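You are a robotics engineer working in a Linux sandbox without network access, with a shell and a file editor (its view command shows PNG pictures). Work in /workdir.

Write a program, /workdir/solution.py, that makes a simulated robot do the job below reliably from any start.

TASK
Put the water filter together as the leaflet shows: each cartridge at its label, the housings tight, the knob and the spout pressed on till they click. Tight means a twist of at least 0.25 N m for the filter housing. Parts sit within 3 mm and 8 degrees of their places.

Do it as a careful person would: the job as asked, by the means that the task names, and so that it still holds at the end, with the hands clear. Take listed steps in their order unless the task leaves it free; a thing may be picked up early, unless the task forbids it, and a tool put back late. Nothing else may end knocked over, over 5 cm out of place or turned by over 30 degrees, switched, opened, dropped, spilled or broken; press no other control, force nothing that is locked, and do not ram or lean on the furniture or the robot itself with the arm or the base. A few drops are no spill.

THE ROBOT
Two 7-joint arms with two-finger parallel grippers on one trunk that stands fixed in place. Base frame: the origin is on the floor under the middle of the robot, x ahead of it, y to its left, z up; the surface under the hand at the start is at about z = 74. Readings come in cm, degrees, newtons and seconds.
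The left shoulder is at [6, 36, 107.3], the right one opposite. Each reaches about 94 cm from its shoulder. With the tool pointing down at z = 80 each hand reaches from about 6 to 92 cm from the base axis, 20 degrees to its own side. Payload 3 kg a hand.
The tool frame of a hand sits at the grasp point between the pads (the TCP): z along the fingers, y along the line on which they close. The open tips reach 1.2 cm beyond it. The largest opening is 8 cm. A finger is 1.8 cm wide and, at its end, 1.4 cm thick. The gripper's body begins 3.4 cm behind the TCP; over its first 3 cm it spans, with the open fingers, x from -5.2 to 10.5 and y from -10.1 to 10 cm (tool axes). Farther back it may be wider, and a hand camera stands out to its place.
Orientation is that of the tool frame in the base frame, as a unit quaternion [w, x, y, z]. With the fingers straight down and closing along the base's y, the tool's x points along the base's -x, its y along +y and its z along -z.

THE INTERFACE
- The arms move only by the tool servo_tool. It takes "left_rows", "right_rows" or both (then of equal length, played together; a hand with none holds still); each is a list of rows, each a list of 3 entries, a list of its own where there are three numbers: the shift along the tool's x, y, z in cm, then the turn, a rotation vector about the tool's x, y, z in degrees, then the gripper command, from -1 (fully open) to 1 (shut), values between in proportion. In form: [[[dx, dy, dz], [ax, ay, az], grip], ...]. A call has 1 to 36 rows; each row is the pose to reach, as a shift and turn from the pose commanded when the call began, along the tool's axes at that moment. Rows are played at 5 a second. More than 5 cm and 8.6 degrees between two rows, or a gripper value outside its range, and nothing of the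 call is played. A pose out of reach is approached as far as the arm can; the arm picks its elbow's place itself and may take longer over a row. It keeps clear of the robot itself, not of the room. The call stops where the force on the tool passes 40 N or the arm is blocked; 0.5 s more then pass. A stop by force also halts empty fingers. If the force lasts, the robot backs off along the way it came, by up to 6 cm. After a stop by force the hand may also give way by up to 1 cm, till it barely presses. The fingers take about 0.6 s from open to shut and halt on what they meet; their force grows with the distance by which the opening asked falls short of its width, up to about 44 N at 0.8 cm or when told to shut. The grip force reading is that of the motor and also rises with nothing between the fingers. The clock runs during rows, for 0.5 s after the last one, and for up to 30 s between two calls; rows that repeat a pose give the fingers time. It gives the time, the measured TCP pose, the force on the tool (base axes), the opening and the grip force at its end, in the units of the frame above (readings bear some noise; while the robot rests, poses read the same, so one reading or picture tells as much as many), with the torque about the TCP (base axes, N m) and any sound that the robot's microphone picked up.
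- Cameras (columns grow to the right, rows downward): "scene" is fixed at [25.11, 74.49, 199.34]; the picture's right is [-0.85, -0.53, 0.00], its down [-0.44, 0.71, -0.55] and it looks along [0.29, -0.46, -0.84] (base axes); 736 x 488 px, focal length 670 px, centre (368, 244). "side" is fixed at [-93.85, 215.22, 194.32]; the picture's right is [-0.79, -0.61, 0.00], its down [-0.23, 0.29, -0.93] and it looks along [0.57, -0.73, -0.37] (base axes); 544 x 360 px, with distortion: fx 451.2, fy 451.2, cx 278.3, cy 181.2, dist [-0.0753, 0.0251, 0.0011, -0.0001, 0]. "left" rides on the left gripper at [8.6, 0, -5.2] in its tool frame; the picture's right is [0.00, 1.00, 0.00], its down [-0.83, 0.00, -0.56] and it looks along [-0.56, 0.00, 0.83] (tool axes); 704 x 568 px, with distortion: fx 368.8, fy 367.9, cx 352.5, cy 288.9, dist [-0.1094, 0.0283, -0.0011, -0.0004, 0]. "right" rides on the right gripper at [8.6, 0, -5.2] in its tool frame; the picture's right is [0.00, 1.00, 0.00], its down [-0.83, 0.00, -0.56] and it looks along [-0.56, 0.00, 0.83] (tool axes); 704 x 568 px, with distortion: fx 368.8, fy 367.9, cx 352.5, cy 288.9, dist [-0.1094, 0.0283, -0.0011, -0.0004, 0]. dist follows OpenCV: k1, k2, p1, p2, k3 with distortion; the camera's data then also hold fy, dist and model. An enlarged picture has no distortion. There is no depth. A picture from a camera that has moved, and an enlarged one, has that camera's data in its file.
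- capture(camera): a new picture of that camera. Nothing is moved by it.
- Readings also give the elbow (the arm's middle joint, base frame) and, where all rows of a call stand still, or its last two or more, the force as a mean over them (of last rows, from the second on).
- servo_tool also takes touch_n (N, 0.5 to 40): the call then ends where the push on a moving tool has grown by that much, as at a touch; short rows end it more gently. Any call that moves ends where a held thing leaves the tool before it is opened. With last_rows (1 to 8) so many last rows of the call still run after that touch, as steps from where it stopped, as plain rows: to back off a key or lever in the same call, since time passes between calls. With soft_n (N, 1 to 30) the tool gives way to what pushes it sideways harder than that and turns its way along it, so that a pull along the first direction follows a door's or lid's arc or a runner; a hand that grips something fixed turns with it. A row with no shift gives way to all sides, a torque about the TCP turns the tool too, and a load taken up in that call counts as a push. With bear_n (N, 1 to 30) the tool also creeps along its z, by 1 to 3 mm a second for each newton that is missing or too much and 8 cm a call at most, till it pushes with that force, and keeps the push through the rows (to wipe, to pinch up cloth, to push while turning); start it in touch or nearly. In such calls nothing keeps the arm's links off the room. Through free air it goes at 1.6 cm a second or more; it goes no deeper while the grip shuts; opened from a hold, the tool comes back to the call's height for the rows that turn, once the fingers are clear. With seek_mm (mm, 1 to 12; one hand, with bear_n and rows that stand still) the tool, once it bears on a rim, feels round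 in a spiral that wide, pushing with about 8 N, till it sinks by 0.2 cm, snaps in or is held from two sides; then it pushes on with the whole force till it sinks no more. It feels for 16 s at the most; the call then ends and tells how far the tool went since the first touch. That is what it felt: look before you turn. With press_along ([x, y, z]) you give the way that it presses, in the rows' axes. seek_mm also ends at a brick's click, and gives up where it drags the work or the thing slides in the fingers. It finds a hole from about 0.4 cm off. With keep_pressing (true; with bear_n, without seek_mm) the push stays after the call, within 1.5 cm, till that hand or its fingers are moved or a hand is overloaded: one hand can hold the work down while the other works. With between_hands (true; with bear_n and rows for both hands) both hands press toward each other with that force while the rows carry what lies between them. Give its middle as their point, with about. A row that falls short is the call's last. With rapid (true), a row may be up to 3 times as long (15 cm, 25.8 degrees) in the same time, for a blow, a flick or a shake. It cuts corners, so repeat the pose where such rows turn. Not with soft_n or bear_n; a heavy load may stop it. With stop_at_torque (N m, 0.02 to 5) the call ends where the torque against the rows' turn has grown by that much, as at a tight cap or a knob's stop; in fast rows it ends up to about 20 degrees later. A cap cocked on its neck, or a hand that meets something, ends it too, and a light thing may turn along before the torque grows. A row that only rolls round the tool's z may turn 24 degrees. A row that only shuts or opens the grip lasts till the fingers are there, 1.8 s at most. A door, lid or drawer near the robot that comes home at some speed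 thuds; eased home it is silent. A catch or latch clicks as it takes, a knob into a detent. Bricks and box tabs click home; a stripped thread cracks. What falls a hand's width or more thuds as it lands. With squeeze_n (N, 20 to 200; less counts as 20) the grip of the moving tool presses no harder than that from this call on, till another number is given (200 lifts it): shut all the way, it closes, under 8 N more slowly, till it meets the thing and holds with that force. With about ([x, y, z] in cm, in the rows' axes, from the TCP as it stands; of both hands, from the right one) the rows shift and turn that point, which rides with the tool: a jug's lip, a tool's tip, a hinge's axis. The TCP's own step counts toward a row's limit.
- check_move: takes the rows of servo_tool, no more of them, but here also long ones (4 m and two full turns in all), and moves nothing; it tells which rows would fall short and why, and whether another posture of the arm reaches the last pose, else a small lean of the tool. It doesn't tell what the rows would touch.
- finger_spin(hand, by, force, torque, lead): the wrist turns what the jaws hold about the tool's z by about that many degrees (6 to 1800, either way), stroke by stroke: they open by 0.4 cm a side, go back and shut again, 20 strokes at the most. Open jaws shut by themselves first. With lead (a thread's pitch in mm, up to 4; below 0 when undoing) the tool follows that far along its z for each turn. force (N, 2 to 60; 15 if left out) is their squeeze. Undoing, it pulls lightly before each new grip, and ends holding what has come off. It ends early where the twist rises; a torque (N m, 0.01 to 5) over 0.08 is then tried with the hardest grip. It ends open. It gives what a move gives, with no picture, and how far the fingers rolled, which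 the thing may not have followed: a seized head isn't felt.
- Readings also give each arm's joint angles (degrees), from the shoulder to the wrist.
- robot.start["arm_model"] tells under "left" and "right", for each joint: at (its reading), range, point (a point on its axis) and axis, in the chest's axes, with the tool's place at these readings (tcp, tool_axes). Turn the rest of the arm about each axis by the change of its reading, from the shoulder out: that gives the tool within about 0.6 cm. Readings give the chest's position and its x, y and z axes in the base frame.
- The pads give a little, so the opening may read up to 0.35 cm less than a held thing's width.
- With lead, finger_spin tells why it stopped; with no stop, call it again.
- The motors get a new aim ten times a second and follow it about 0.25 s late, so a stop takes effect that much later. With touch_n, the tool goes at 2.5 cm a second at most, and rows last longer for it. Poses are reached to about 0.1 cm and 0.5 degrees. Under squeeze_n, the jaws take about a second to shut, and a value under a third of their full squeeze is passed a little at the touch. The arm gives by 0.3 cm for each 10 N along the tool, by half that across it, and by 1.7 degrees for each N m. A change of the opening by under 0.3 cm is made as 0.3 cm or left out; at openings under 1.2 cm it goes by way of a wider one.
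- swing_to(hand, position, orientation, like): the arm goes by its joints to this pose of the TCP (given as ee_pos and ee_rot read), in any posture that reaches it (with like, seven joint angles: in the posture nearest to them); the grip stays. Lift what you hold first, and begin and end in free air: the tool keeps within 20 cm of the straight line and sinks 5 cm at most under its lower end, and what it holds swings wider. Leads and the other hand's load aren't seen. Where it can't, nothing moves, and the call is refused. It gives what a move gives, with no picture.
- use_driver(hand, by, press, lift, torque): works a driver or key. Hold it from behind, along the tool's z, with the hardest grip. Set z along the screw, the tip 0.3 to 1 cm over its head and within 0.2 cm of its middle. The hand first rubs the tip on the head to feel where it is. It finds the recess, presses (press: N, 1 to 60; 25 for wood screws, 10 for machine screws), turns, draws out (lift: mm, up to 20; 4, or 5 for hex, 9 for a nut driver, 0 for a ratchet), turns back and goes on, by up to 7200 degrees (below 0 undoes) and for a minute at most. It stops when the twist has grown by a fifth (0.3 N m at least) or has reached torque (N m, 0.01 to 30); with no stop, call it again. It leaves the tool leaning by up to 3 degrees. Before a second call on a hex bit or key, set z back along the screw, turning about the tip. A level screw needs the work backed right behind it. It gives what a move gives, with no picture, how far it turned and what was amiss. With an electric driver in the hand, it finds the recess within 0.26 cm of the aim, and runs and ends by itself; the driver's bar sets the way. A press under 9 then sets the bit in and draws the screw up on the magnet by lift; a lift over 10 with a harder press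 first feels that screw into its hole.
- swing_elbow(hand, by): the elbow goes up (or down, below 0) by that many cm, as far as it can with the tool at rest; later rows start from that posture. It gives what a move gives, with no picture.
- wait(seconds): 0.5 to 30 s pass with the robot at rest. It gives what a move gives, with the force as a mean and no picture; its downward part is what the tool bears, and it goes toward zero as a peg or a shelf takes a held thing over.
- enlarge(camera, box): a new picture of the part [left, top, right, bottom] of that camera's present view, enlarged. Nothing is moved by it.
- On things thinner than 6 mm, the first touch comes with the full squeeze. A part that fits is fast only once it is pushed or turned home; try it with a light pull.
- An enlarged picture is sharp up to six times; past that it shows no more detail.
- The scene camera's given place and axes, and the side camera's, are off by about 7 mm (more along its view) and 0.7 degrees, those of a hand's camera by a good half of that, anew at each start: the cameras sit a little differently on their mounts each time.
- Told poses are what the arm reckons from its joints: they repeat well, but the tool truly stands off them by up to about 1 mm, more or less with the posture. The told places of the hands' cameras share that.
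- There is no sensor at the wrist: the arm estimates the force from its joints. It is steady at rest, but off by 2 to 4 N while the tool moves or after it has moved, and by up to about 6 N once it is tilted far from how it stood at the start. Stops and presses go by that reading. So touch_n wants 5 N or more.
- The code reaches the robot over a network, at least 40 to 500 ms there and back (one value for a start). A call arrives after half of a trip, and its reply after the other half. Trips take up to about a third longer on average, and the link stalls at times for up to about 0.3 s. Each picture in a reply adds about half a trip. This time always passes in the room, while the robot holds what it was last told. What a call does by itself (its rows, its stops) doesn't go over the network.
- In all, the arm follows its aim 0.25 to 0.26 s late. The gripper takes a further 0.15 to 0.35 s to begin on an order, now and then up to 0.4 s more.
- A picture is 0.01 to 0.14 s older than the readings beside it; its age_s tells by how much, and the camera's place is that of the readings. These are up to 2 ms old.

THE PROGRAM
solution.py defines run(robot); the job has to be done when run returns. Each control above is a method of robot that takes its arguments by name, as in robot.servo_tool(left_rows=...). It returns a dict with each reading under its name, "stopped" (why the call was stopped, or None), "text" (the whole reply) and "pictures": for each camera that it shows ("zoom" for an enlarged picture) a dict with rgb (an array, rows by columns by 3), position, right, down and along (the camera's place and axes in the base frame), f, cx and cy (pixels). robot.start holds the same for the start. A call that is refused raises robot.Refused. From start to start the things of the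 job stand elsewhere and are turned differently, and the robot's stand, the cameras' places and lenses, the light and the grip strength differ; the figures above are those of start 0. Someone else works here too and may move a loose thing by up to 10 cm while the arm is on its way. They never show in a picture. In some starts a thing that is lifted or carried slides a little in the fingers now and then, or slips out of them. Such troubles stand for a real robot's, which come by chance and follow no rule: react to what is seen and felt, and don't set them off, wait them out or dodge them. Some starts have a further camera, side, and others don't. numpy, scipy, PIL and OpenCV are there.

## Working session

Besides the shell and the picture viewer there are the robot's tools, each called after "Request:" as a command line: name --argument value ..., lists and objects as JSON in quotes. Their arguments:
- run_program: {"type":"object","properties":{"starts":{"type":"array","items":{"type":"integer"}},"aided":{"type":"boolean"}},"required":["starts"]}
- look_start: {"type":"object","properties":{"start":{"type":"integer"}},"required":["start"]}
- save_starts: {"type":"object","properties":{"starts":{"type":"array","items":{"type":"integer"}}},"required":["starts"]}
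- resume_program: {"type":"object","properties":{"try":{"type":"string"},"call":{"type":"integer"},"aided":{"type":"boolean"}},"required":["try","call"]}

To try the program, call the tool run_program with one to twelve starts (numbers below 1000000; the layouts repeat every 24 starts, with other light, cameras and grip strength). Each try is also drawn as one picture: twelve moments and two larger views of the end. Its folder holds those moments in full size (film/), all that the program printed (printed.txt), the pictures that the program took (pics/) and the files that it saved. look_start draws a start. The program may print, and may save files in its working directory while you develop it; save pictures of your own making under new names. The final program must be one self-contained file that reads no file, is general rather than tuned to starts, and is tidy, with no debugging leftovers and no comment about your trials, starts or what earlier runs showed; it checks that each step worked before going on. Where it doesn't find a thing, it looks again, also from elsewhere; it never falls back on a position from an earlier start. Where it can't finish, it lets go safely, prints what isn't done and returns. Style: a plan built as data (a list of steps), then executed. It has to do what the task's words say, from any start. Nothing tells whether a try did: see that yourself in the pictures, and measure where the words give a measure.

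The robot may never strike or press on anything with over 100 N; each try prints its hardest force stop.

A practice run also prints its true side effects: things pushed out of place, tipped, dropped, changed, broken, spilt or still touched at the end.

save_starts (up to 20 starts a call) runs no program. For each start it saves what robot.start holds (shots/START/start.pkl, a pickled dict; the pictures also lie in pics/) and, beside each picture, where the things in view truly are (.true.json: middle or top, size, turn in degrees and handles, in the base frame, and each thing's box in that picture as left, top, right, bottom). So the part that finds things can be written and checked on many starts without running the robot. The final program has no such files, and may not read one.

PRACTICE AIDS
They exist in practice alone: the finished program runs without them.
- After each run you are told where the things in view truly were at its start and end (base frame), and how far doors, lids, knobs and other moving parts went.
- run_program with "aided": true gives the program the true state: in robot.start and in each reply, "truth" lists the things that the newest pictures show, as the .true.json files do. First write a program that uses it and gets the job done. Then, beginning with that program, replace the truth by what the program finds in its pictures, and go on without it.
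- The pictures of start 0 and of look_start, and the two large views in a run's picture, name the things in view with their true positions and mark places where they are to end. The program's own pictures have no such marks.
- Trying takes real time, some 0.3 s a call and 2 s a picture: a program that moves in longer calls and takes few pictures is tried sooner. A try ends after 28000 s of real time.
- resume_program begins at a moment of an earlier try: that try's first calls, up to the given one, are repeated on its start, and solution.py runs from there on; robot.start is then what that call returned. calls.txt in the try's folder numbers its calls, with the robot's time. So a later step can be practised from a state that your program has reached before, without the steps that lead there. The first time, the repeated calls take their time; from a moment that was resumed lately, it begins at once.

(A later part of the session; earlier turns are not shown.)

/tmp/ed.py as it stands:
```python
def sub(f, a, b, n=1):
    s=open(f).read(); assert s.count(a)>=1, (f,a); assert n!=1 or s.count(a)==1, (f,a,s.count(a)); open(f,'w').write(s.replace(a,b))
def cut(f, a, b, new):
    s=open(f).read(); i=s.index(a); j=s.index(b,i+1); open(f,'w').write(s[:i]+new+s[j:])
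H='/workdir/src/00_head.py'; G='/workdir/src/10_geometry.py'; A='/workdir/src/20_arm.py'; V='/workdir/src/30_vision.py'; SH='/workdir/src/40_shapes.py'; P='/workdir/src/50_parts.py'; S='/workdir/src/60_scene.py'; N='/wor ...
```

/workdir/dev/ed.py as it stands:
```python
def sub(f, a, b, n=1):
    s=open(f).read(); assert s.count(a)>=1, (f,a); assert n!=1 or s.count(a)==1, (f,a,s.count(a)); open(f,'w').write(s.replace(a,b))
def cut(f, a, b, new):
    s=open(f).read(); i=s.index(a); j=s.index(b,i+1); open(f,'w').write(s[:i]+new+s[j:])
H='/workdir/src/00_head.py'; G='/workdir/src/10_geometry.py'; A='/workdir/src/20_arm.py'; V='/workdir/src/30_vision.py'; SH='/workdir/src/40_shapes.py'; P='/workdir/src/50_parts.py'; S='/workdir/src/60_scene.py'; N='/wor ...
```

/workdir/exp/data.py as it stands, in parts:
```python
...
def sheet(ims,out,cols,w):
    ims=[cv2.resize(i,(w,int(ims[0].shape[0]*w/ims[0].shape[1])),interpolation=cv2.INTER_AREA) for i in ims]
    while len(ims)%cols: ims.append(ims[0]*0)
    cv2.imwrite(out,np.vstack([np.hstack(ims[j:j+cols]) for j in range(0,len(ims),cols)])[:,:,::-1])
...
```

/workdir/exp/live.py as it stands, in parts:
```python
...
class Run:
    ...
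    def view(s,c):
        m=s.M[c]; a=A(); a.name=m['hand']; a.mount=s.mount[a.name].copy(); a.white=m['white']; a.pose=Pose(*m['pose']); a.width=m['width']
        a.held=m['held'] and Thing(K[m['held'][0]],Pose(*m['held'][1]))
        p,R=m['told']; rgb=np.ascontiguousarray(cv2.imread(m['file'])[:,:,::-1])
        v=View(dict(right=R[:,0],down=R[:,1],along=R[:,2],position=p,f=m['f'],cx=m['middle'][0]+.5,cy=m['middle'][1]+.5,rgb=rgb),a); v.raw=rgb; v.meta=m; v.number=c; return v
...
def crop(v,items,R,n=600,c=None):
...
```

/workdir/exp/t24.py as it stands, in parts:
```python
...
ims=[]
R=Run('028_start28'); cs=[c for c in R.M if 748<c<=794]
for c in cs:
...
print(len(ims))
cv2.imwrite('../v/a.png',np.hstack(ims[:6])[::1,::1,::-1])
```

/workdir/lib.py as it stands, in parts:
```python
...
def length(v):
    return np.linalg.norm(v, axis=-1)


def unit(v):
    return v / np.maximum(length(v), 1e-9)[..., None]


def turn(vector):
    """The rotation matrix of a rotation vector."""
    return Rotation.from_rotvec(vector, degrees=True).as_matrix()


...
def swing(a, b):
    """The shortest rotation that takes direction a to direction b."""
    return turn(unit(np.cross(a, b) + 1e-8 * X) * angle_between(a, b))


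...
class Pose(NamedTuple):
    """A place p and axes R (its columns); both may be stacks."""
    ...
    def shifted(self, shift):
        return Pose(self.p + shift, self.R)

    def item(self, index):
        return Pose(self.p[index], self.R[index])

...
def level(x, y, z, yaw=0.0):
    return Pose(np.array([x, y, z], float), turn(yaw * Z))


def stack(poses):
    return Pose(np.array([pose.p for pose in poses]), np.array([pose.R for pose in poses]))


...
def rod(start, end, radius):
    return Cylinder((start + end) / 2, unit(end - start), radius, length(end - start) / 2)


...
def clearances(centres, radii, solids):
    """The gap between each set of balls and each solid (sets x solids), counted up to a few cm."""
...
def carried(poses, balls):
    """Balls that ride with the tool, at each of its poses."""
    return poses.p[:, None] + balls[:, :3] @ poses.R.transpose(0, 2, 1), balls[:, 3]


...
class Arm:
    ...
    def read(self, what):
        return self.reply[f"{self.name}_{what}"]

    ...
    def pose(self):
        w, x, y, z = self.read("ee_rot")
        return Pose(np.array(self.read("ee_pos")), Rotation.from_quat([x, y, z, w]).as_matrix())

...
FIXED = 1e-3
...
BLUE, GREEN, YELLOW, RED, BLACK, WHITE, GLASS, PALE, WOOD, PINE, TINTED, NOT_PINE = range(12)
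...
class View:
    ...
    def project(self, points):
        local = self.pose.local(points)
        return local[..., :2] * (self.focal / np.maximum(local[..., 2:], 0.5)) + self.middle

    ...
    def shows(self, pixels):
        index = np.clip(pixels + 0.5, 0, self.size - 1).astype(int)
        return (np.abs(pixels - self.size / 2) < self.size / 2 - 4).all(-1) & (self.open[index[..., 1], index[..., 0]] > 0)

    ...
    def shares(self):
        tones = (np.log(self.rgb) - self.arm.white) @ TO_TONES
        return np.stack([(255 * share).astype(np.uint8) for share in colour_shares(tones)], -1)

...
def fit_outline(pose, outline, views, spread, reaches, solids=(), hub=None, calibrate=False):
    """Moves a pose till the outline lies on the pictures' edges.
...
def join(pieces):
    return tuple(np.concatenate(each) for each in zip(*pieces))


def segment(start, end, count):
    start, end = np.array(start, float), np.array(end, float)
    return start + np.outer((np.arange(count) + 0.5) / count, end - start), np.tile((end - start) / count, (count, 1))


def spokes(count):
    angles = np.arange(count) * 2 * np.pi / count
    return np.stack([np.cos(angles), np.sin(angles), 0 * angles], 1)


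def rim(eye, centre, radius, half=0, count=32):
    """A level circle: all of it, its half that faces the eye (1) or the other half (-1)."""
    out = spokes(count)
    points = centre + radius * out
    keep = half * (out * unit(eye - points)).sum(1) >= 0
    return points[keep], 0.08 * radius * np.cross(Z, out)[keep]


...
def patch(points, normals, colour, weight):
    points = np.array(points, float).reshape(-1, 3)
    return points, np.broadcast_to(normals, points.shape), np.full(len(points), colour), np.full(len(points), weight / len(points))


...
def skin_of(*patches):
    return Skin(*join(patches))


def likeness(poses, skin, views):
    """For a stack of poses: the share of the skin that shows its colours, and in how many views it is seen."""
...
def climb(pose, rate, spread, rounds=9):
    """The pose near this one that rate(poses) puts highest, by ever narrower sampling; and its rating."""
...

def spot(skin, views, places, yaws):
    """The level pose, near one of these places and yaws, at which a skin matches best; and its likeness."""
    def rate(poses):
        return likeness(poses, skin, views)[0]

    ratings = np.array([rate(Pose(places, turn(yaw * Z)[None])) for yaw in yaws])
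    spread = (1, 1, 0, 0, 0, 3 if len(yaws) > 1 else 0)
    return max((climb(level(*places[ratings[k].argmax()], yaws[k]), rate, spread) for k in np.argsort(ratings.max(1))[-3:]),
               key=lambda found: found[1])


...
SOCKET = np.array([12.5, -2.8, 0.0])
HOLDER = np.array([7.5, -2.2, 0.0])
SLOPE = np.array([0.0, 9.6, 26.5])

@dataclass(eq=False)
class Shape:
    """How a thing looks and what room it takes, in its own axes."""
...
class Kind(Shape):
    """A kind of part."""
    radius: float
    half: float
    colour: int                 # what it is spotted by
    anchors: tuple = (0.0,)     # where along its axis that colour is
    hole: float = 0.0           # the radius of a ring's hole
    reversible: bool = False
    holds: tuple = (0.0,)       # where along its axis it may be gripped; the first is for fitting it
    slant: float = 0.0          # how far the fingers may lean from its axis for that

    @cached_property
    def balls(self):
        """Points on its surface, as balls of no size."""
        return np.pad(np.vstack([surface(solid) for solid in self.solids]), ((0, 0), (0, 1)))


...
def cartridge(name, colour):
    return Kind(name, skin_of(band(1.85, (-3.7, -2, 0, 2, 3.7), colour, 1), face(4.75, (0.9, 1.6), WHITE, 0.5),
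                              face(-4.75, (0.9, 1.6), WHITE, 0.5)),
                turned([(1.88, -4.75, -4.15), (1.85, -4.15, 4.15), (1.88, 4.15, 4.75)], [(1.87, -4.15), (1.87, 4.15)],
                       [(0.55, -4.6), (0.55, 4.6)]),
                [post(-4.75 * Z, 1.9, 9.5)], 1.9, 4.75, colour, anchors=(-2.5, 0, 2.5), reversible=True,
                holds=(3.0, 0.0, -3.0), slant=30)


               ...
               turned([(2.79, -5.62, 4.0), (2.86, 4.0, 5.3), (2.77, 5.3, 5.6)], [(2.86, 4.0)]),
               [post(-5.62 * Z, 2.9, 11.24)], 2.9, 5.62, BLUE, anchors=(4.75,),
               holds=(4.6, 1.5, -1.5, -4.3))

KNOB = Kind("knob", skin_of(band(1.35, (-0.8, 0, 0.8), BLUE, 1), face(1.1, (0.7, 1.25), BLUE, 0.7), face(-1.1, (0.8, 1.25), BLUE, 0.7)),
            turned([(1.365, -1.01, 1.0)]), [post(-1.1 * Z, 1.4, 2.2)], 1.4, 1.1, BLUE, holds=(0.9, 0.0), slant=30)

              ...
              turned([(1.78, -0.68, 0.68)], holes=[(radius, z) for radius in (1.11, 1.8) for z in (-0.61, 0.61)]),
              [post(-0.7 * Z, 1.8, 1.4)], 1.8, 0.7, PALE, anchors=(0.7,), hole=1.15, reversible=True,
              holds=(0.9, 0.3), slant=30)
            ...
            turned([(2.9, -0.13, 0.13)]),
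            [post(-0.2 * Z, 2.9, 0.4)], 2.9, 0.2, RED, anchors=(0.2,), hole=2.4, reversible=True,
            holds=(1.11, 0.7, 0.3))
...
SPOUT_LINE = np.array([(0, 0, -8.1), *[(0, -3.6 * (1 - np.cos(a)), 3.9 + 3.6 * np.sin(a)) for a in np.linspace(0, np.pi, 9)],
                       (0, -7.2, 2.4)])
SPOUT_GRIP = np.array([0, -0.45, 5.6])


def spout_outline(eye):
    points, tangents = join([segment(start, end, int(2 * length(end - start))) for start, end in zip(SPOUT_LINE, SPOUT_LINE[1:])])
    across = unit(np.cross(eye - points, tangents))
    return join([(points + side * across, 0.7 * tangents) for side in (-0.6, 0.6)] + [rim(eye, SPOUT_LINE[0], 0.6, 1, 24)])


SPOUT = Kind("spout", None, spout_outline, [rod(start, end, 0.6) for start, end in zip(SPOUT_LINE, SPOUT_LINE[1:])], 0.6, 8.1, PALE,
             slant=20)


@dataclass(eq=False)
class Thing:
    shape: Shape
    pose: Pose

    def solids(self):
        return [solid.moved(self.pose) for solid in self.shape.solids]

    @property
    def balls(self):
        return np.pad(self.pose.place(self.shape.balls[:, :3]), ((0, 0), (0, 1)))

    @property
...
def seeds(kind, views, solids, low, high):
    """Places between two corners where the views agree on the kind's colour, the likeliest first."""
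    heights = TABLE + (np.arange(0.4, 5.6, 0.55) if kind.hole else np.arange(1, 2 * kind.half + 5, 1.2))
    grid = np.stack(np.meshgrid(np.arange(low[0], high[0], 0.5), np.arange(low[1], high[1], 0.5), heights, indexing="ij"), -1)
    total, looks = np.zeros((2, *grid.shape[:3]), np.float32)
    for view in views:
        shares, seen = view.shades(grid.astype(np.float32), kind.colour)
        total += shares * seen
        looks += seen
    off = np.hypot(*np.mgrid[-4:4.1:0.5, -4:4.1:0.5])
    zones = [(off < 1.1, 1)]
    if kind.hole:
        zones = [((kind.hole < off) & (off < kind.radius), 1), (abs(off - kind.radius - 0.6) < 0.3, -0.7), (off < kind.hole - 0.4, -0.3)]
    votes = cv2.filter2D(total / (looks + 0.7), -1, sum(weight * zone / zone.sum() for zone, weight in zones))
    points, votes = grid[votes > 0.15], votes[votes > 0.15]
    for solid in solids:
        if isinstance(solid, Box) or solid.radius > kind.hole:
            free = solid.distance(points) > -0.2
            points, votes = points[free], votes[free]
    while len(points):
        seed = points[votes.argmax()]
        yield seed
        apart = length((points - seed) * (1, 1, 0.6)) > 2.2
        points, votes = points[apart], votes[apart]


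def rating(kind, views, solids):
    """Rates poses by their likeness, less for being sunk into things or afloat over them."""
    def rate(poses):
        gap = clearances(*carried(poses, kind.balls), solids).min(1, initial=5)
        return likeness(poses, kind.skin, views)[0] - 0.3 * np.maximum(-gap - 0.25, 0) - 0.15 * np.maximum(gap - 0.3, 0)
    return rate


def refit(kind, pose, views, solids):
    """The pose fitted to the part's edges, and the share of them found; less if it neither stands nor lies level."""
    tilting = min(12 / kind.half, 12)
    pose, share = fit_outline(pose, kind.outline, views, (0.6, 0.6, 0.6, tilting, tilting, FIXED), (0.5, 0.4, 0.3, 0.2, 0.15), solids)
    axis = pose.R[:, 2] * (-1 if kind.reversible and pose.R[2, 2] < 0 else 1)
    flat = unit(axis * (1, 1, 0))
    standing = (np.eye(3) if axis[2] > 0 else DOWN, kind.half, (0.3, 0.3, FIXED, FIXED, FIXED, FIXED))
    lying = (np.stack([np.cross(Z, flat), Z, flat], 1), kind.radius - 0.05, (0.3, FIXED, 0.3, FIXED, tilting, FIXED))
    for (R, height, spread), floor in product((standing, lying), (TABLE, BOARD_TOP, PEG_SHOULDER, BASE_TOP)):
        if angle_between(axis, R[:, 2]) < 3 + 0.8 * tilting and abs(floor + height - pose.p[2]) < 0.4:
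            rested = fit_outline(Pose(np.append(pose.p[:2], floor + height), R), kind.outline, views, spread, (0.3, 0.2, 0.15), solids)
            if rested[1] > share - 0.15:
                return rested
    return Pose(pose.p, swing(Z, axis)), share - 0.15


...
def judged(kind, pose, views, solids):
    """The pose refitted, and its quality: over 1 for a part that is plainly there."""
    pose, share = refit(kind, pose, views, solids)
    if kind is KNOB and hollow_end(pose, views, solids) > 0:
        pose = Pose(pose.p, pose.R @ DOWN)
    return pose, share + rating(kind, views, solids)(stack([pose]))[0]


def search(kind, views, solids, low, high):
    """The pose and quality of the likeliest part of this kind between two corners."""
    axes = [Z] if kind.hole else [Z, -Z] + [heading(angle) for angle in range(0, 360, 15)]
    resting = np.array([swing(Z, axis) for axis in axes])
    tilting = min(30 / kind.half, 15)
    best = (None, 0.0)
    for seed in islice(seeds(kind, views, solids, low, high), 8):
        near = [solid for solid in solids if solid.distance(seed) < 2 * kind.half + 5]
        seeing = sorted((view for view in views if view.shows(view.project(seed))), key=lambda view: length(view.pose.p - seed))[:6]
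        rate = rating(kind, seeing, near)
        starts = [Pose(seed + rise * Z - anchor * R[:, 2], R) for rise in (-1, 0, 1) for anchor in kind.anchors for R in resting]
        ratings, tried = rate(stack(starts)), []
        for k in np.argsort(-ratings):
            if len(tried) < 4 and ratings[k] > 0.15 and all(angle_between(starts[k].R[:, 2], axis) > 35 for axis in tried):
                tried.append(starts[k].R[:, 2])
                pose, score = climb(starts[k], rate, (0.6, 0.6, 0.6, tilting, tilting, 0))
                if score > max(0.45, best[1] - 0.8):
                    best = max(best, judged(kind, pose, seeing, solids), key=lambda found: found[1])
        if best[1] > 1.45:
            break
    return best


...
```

```bash
cd /workdir; for s in 24 26 30 31 33 34 35; do echo == $s; awk '/===== spout/,0' runs/028_start$s/log.txt | grep -E "see_held|servo|confirm" | cut -c1-230; done; cat exp/o1.txt | tail -3
```

```text
== 24
 1353 c769    fit confirm spout [769] share 0.35 moved [-0.    0.05 -0.  ] [-0.   -0.    1.82] at [ 65.03 -36.03  83.29] TRUE d [ 0.06  0.38 -0.02] tilt 1 yaw -89.0 yaw -85.9
 1356 c770       servo r {'touch_n': 9} [ 64.46 -35.8   90.42] F [-0.2, -1.1, -0.5] w 2.63 gf 0.0 
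 1357 c771       servo r {'touch_n': 7} [ 64.47 -35.78  88.87] F [-1.4, -1.7, -2.1] w 2.63 gf 0.0 
 1358 c772       servo r {'squeeze_n': 40} [ 64.48 -35.78  88.88] F [-1.3, -1.4, -1.9] w 1.14 gf 29.3 
 1366 c777    fit see_held spout [777] share 0.39 moved [-0.01 -0.16 -0.  ] [ 1.57 -0.1   0.  ] at [66.39 -7.83 89.16] TRUE d [0.   0.16 0.05] tilt 2 yaw -89.0 yaw -86.3
 1371 c780       servo r {'touch_n': 6} [65.98 -7.96 91.32] F [-1.4, -1.5, -0.5] w 1.14 gf 29.3 stopped in row 11 (right hand): the force on the tool changed by as much as was asked; the
 1374 c781       servo r {'bear_n': 25, 'press_along': [0.0, -0.02, 1.0]} [66.08 -7.92 91.2 ] F [-8.8, -6.0, 25.2] w 1.14 gf 28.8  heard: snap
== 26
 1412 c765    fit confirm spout [765] share 0.49 moved [-0.01 -0.05  0.  ] [-0.   -0.    1.02] at [ 65.63 -51.68  83.29] TRUE d [ 0.17  0.11 -0.04] tilt 1 yaw -91.0 yaw -89.7
 1415 c766       servo r {'touch_n': 9} [ 65.06 -51.58  90.36] F [-1.4, -1.2, 0.4] w 2.62 gf 0.1 
 1416 c767       servo r {'touch_n': 7} [ 65.11 -51.58  88.86] F [-0.7, -4.3, 0.8] w 2.62 gf 0.2 
 1420 c771       servo r {'squeeze_n': 40} [ 65.1  -51.63  88.9 ] F [-0.7, -1.2, -0.5] w 1.15 gf 24.4 
 1428 c776    fit see_held spout [776] share 0.47 moved [-0.   -0.01  0.  ] [ 0.23 -0.12  0.  ] at [ 66.53 -23.77  89.26] TRUE d [ 0.14  0.05 -0.07] tilt 1 yaw -83.0 yaw -82.4
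 1435 c781       servo r {'touch_n': 6} [ 66.14 -23.93  91.36] F [-1.7, -0.7, 0.3] w 1.15 gf 24.1 stopped in row 11 (right hand): the force on the tool changed by as much as was asked; the
 1439 c782       servo r {'bear_n': 25, 'press_along': [0.17, 0.0, 0.99]} [ 66.22 -23.89  91.23] F [-6.5, -3.1, 24.1] w 1.15 gf 24.0  heard: snap
== 30
 1313 c659    fit confirm spout [659] share 0.40 moved [-0.02  0.04  0.  ] [-0.   -0.    1.66] at [ 66.08 -41.56  83.3 ] TRUE d [ 0.12  0.16 -0.18] tilt 1 yaw -88.0 yaw -86.7
 1316 c660       servo r {'touch_n': 9} [ 65.76 -41.43  90.39] F [-2.0, -1.3, 1.3] w 2.6 gf 0.0 
 1318 c661       servo r {'touch_n': 7} [ 65.7  -41.54  88.86] F [-1.6, 1.6, 1.1] w 2.6 gf 0.1 
 1320 c663       servo r {'squeeze_n': 40} [ 65.76 -41.54  88.95] F [-0.4, -0.2, 1.0] w 1.12 gf 43.4 
 1328 c668    fit see_held spout [668] share 0.59 moved [ 0.12 -0.07 -0.01] [0.66 1.16 0.  ] at [ 64.26 -12.1   89.35] TRUE d [ 0.03  0.08 -0.09] tilt 2 yaw -95.0 yaw -93.5
 1334 c671       servo r {'touch_n': 6} [ 63.58 -12.16  91.39] F [-2.2, 0.7, 0.5] w 1.12 gf 43.2 stopped in row 11 (right hand): the force on the tool changed by as much as was asked; the
 1338 c672       servo r {'bear_n': 25, 'press_along': [0.01, -0.01, 1.0]} [ 63.89 -12.15  91.28] F [-2.6, -1.9, 25.5] w 1.12 gf 42.6  heard: snap
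== 31
 1499 c755    fit confirm spout [755] share 0.47 moved [-0.  -0.1 -0. ] [ 0.   -0.   -0.86] at [ 65.1  -40.48  83.29] TRUE d [ 0.1  -0.01 -0.03] tilt 1 yaw -90.0 yaw -89.9
 1502 c756       servo r {'touch_n': 9} [ 64.56 -40.55  90.37] F [-0.7, 0.1, 1.2] w 2.57 gf 0.0 
 1504 c757       servo r {'touch_n': 7} [ 64.57 -40.55  88.93] F [-1.4, -0.3, 0.0] w 2.57 gf 0.1 
 1505 c758       servo r {'squeeze_n': 40} [ 64.57 -40.55  88.94] F [-1.5, 0.0, 0.3] w 1.15 gf 26.2 
 1514 c763    fit see_held spout [763] share 0.61 moved [-0.03  0.05  0.  ] [-0.33 -0.24  0.  ] at [ 65.85 -13.23  89.38] TRUE d [0.15 0.14 0.01] tilt 0 yaw -89.0 yaw -88.2
 1522 c768       servo r {'touch_n': 6} [ 65.36 -13.06  91.37] F [-1.1, 0.7, 0.9] w 1.15 gf 26.6 stopped in row 11 (right hand): the force on the tool changed by as much as was asked; the
 1526 c769       servo r {'bear_n': 25, 'press_along': [0.17, -0.0, 0.99]} [ 65.48 -13.01  91.23] F [-7.7, -2.1, 23.6] w 1.15 gf 26.7  heard: snap
== 33
 1569 c802    fit confirm spout [802] share 0.30 moved [-0.    0.03  0.  ] [-0.    0.   -0.33] at [ 70.11 -45.6   83.3 ] TRUE d [ 0.09 -0.   -0.04] tilt 1 yaw -90.0 yaw -91.7
 1573 c803       servo r {'touch_n': 9} [ 69.59 -45.51  90.31] F [1.3, 0.2, -1.8] w 2.58 gf 0.0 
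 1574 c804       servo r {'touch_n': 7} [ 69.55 -45.6   88.95] F [0.7, -0.6, -1.7] w 2.58 gf 0.0 
 1578 c807       servo r {'squeeze_n': 40} [ 69.55 -45.49  88.89] F [1.2, -0.4, -1.9] w 1.16 gf 42.2 
 1588 c813    fit see_held spout [813] share 0.62 moved [-0.03 -0.08  0.01] [ 0.64 -0.22 -0.  ] at [ 68.51 -18.31  89.37] TRUE d [ 0.08 -0.11  0.02] tilt 1 yaw -94.0 yaw -93.6
 1596 c818       servo r {'touch_n': 6} [ 68.03 -18.33  91.34] F [0.3, 0.0, -1.9] w 1.16 gf 41.7 stopped in row 12 (right hand): the force on the tool changed by as much as was asked; the
 1600 c819       servo r {'bear_n': 25, 'press_along': [0.17, -0.01, 0.99]} [ 68.04 -18.31  91.21] F [-10.4, -2.8, 23.5] w 1.16 gf 42.4  heard: snap
== 34
 1245 c680    fit confirm spout [680] share 0.34 moved [-0.01  0.04  0.  ] [-0.   -0.    1.93] at [ 64.64 -50.04  83.3 ] TRUE d [-0.05  0.22 -0.03] tilt 1 yaw -90.0 yaw -87.2
 1248 c681       servo r {'touch_n': 9} [ 64.01 -49.79  90.37] F [1.1, -0.8, -0.7] w 2.64 gf 0.1 
 1249 c682       servo r {'touch_n': 7} [ 64.1  -49.89  88.87] F [0.4, -0.9, -0.7] w 2.64 gf 0.2 
 1250 c683       servo r {'squeeze_n': 40} [ 64.09 -49.87  88.87] F [0.3, -1.0, -1.0] w 1.16 gf 24.0 
 1258 c688    fit see_held spout [688] share 0.45 moved [-0.04 -0.13  0.01] [ 1.33 -0.4   0.  ] at [ 59.87 -23.78  89.12] TRUE d [ 0.03  0.11 -0.03] tilt 2 yaw -95.0 yaw -92.6
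 1265 c693       servo r {'touch_n': 6} [ 59.57 -24.05  91.29] F [0.3, -2.6, -0.5] w 1.16 gf 23.3 stopped in row 12 (right hand): the force on the tool changed by as much as was asked; the
 1268 c694       servo r {'bear_n': 25, 'press_along': [0.17, -0.01, 0.99]} [ 59.7  -24.04  90.84] F [-5.0, -2.9, 23.6] w 1.16 gf 24.6  heard: snap
== 35
 1482 c787    fit confirm spout [787] share 0.44 moved [-0.01  0.01 -0.  ] [-0.   -0.    1.46] at [ 65.1  -40.59  83.29] TRUE d [ 0.1   0.13 -0.11] tilt 1 yaw -90.0 yaw -89.4
 1485 c788       servo r {'touch_n': 9} [ 64.68 -40.53  90.36] F [-0.4, -0.9, -0.3] w 2.55 gf 0.1 
 1487 c789       servo r {'touch_n': 7} [ 64.71 -40.49  88.87] F [-0.8, 0.7, -2.5] w 2.55 gf 0.1 
 1488 c790       servo r {'squeeze_n': 40} [ 64.71 -40.48  88.88] F [-0.6, 1.2, -2.4] w 1.15 gf 31.1 
 1496 c795    fit see_held spout [795] share 0.48 moved [ 0.14  0.   -0.01] [0.2  1.29 0.  ] at [ 67.36 -13.53  89.34] TRUE d [-0.08  0.11  0.05] tilt 2 yaw -86.0 yaw -85.5
 1502 c798       servo r {'touch_n': 6} [ 66.56 -13.74  91.32] F [-0.3, 1.7, -2.9] w 1.15 gf 30.6 stopped in row 11 (right hand): the force on the tool changed by as much as was asked; the
 1506 c799       servo r {'bear_n': 25, 'press_along': [0.02, -0.01, 1.0]} [ 66.71 -13.7   91.2 ] F [-4.1, -3.3, 24.0] w 1.15 gf 31.1  heard: snap
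```

```bash
cd /workdir/exp; export OMP_NUM_THREADS=1 OPENBLAS_NUM_THREADS=1; cat > t27.py <<'E'
from live import *
ims=[]
for name,cs,c0 in (('028_start25',[1128,1131,1138],(70,-40,84)),('028_start24',None,None),('028_start28','lying',(61.6,-35.2,75.8))):
    R=Run(name)
    if cs is None:
        cs=[c for c in R.M if 755<c<770][-3:]; c0=(63,-36,84)
    if cs=='lying':
        cs=[c for c in R.M if 749<=c<=794]; vs=[R.view(c) for c in cs]
        cs=[v.number for v in sorted([v for v in vs if v.shows(v.project(np.array(c0)))],key=lambda v:length(v.pose.p-c0))][:3]
    for c in cs:
        v=R.view(c); a=crop(v,[],11,330,np.array(c0,float)); v.raw=np.repeat(v.shares[...,PALE:PALE+1],3,2); v.raw=np.ascontiguousarray(v.raw); b=crop(v,[],11,330,np.array(c0,float)); ims+=[a,b]
sheet(ims,'../v/a.png',6,330)
E
python3 t27.py; cat o1.txt o2.txt | grep -E "NONE|^[0-9]|Error"
```

```text
(no output)
```

View /workdir/v/a.png

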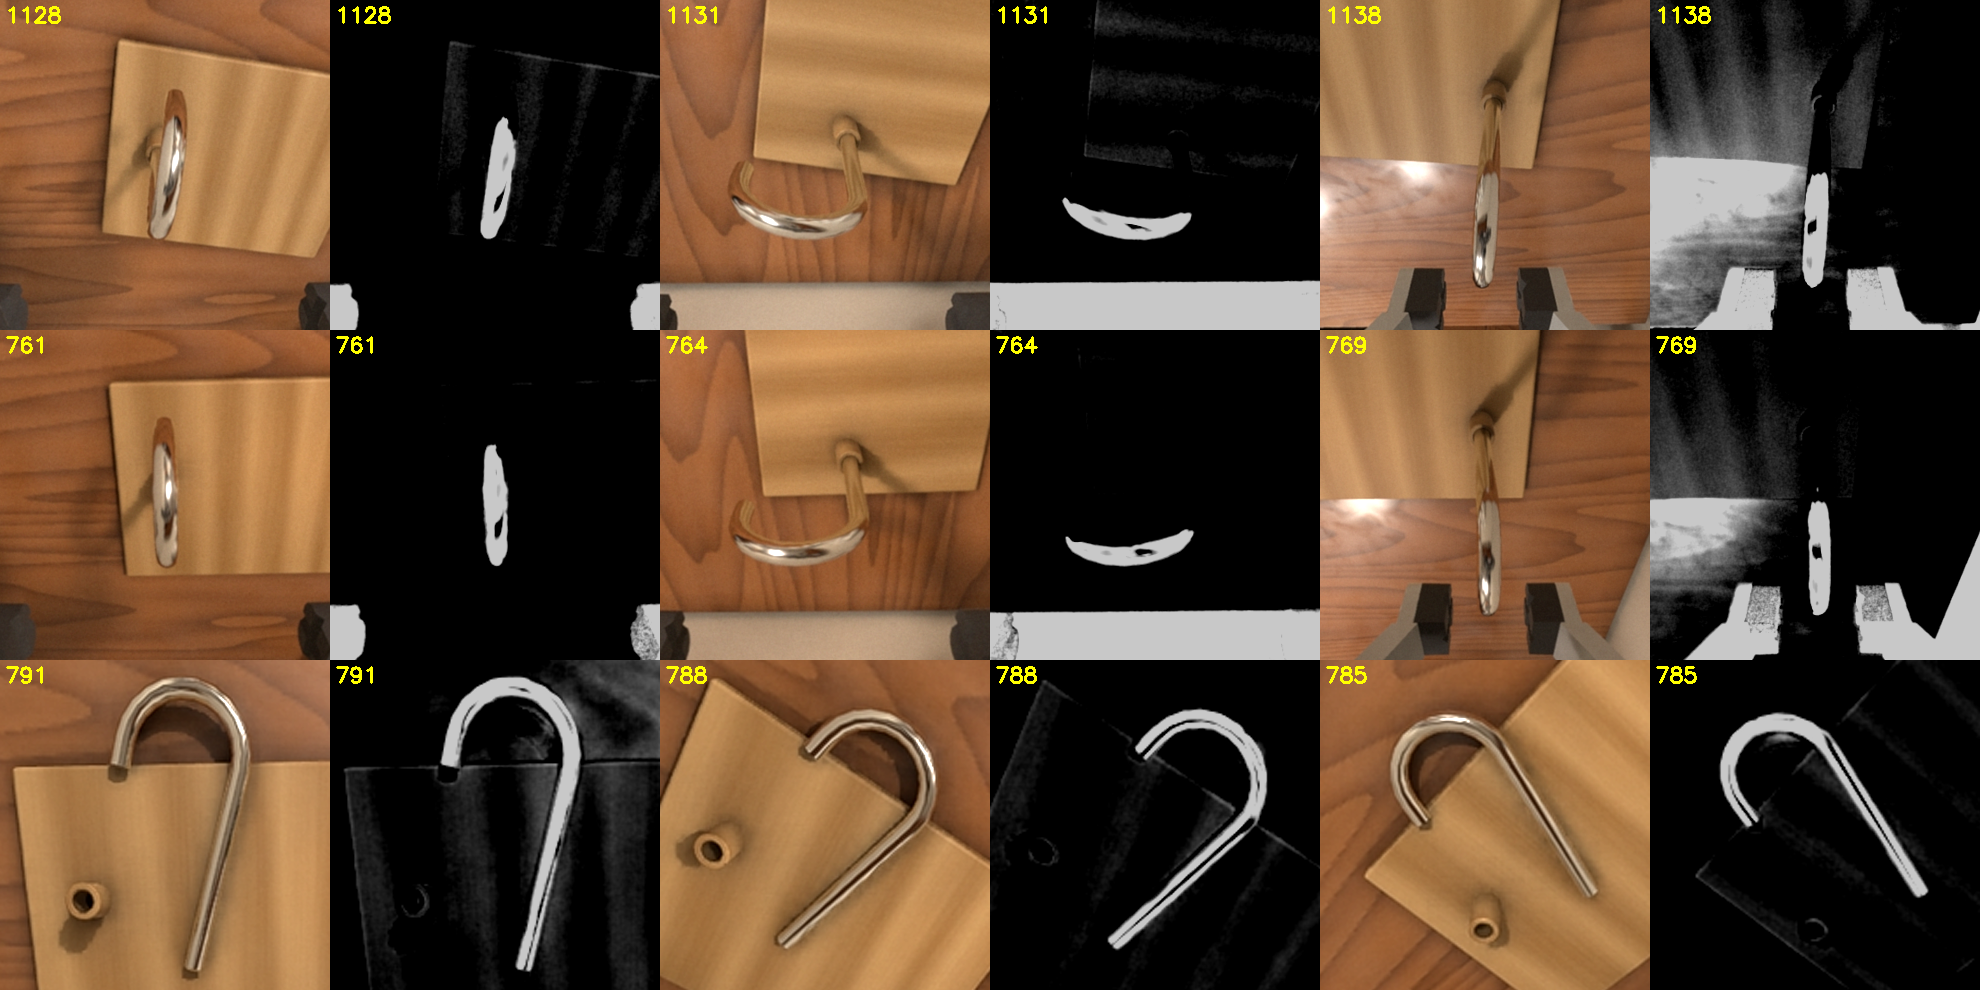

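```bash
cd /workdir; cat exp/o1.txt exp/o2.txt | grep -E "NONE|^[0-9]|Error"; cat > /tmp/e1.py <<'E'
exec(open('/workdir/dev/ed.py').read())
sub(SH,'HOLDER = np.array([7.5, -2.2, 0.0])','HOLDER = np.array([7.5, -2.1, 0.0])')
sub(P,"    anchors: tuple = (0.0,)     # where along its axis that colour is","    anchors: np.ndarray         # where that colour is")
sub(P,"1.9, 4.75, colour, anchors=(-2.5, 0, 2.5), reversible=True,","1.9, 4.75, colour, np.outer((-2.5, 0, 2.5), Z), reversible=True,")
sub(P,"""2.9, 5.62, BLUE, anchors=(4.75,),
               holds=""","2.9, 5.62, BLUE, [4.75 * Z], holds=")
sub(P,"1.4, 1.1, BLUE, holds=(0.9, 0.0), slant=30)","1.4, 1.1, BLUE, [0 * Z], holds=(0.9, 0.0, -0.5), slant=30)")
sub(P,"PALE, anchors=(0.7,), hole","PALE, [0.7 * Z], hole")
sub(P,"RED, anchors=(0.2,), hole","RED, [0.2 * Z], hole")
cut(P,"SPOUT_GRIP = ","@dataclass(eq=False)\nclass Thing",'''SPOUT_GRIP = np.array([0, -0.45, 5.6])
TUBE, TUBE_RUNS = join([segment(start, end, int(2 * length(end - start))) for start, end in zip(SPOUT_LINE, SPOUT_LINE[1:])])


def spout_outline(eye):
    across = unit(np.cross(eye - TUBE, TUBE_RUNS))
    return join([(TUBE + side * across, 0.7 * TUBE_RUNS) for side in (-0.6, 0.6)] + [rim(eye, SPOUT_LINE[0], 0.6, 1, 24)])


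def chrome(some, ups):
    """The skin of some of the spout's tube. It mirrors the table, but for where it faces up."""
    patches = []
    for up in ups:
        points, aside = TUBE[some] + 0.3 * up, unit(np.cross(TUBE_RUNS[some], up))
        patches += [patch([points + off * aside, points - off * aside], up, colour, weight)
                    for off, colour, weight in ((0.25, PALE, 1), (1.2, WOOD, 0.5))]
    return skin_of(*patches)


SPOUT = Kind("spout", chrome(np.s_[::2], (X, -X)), spout_outline,
             [rod(start, end, 0.6) for start, end in zip(SPOUT_LINE, SPOUT_LINE[1:])], 0.6, 8.1, PALE, TUBE[1::3], slant=20)
ARCH = chrome(TUBE[:, 2] > 6.2, [Z])


''')
sub(P,"if kind.hole else np.arange(1, 2 * kind.half + 5, 1.2))","if kind.hole or kind is SPOUT else np.arange(1, 2 * kind.half + 5, 1.2))")
sub(P,"    zones = [(off < 1.1, 1)]\n","    zones = [(off < 0.6, 1), (abs(off - 1.8) < 0.3, -1.3)] if kind is SPOUT else [(off < 1.1, 1)]\n")
sub(P,'''    tilting = min(12 / kind.half, 12)
''','''    tilting = min(12 / kind.half, 12)
    if kind is SPOUT:
        pose, share = fit_outline(pose, kind.outline, views, (0.6, 0.6, 0.6, 4, 4, 6), (0.5, 0.4, 0.3, 0.2, 0.15), solids)
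        return pose.shifted(-np.clip(gap_under(kind, stack([pose]), solids), -0.3, 0.3) * Z), share
''')
cut(P,"def rating(","def refit(",'''def gap_under(kind, poses, solids):
    """How far a part is from what it should rest on, at each of a stack of poses."""
    return clearances(*carried(poses, kind.balls), solids).min(1, initial=5)


def rating(kind, views, solids):
    """Rates poses by their likeness, less for being sunk into things or afloat over them."""
    def rate(poses):
        gap = gap_under(kind, poses, solids)
        return likeness(poses, kind.skin, views)[0] - 0.3 * np.maximum(-gap - 0.25, 0) - 0.15 * np.maximum(gap - 0.3, 0)
    return rate


''')
cut(P,"def search(","    tilting = min(30",'''def best_of(findings):
    return max(findings, key=lambda found: found[1])


def standing_spout(foot, views, solids):
    """The pose and quality of the spout, if it stands in the hole at foot."""
    poses = stack([level(*foot + SPOUT.half * Z, yaw) for yaw in range(0, 360, 3)])
    ratings = gaussian_filter1d(likeness(poses, ARCH, views)[0], 1.5, mode="wrap")
    pose = poses.item(ratings.argmax())
    pose, share = fit_outline(pose, SPOUT.outline, views, (0.05, 0.05, FIXED, 0.7, 0.7, 8), (0.6, 0.5, 0.4, 0.3, 0.2, 0.15), solids,
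                              Pose(foot, pose.R))
    return pose, share + likeness(stack([pose]), ARCH, views)[0][0]


def restings(kind):
    """The ways in which a part may stand or lie."""
    if kind is SPOUT:
        return [turn(yaw * Z) @ turn(side * Y) for yaw, side in product(range(0, 360, 10), (-90, 90))]
    return [swing(Z, axis) for axis in ([Z] if kind.hole else [Z, -Z, *spokes(24)])]


def search(kind, views, solids, low, high):
    """The pose and quality of the likeliest part of this kind between two corners."""
''')
sub(P,"starts = [Pose(seed + rise * Z - anchor * R[:, 2], R) for rise in (-1, 0, 1) for anchor in kind.anchors for R in resting]",
      "starts = [Pose(seed + rise * Z - R @ anchor, R) for rise, anchor, R in product((-1, 0, 1), kind.anchors, restings(kind))]")
sub(P,"(0.6, 0.6, 0.6, tilting, tilting, 0))","(0.6, 0.6, 0.6, tilting, tilting, 8 * (kind is SPOUT)))")
sub(P,"best = max(best, judged(kind, pose, seeing, solids), key=lambda found: found[1])","best = best_of([best, judged(kind, pose, seeing, solids)])")
# best_of lives with the vision helpers
s=open(P).read(); b='def best_of(findings):\n    return max(findings, key=lambda found: found[1])\n\n\n'; open(P,'w').write(s.replace(b,''))
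sub(V,"def spot(skin",'def best_of(findings):\n    """The best of several poses, each given with its rating."""\n    return max(findings, key=lambda found: found[1])\n\n\ndef spot(skin')
sub(V,"""    return max((climb(level(*places[ratings[k].argmax()], yaws[k]), rate, spread) for k in np.argsort(ratings.max(1))[-3:]),
               key=lambda found: found[1])""","    return best_of(climb(level(*places[ratings[k].argmax()], yaws[k]), rate, spread) for k in np.argsort(ratings.max(1))[-3:])")
E
python3 /tmp/e1.py; cp lib.py /tmp/lib_before.py; ps aux | grep t10 | head -3
```

```text
24 [68.65  4.57 77.58]
25 [74.12 -0.97 77.66]
26 [ 67.89 -11.1   77.54]
27 [65.73 -0.02 77.52]
28 [66.59 -1.24 77.54]
29 [ 64.74 -11.06  77.44]
30 [67.96 -0.03 77.53]
31 [68.58 -0.61 77.51]
32 [65.02  4.8  77.53]
33 [72.22 -5.9  77.51]
34 [ 63.49 -11.66  77.57]
35 [69.13 -0.86 77.54]
agent     8298  0.0  0.0   4320  2576 ?        S    10:48   0:00 grep t10
```

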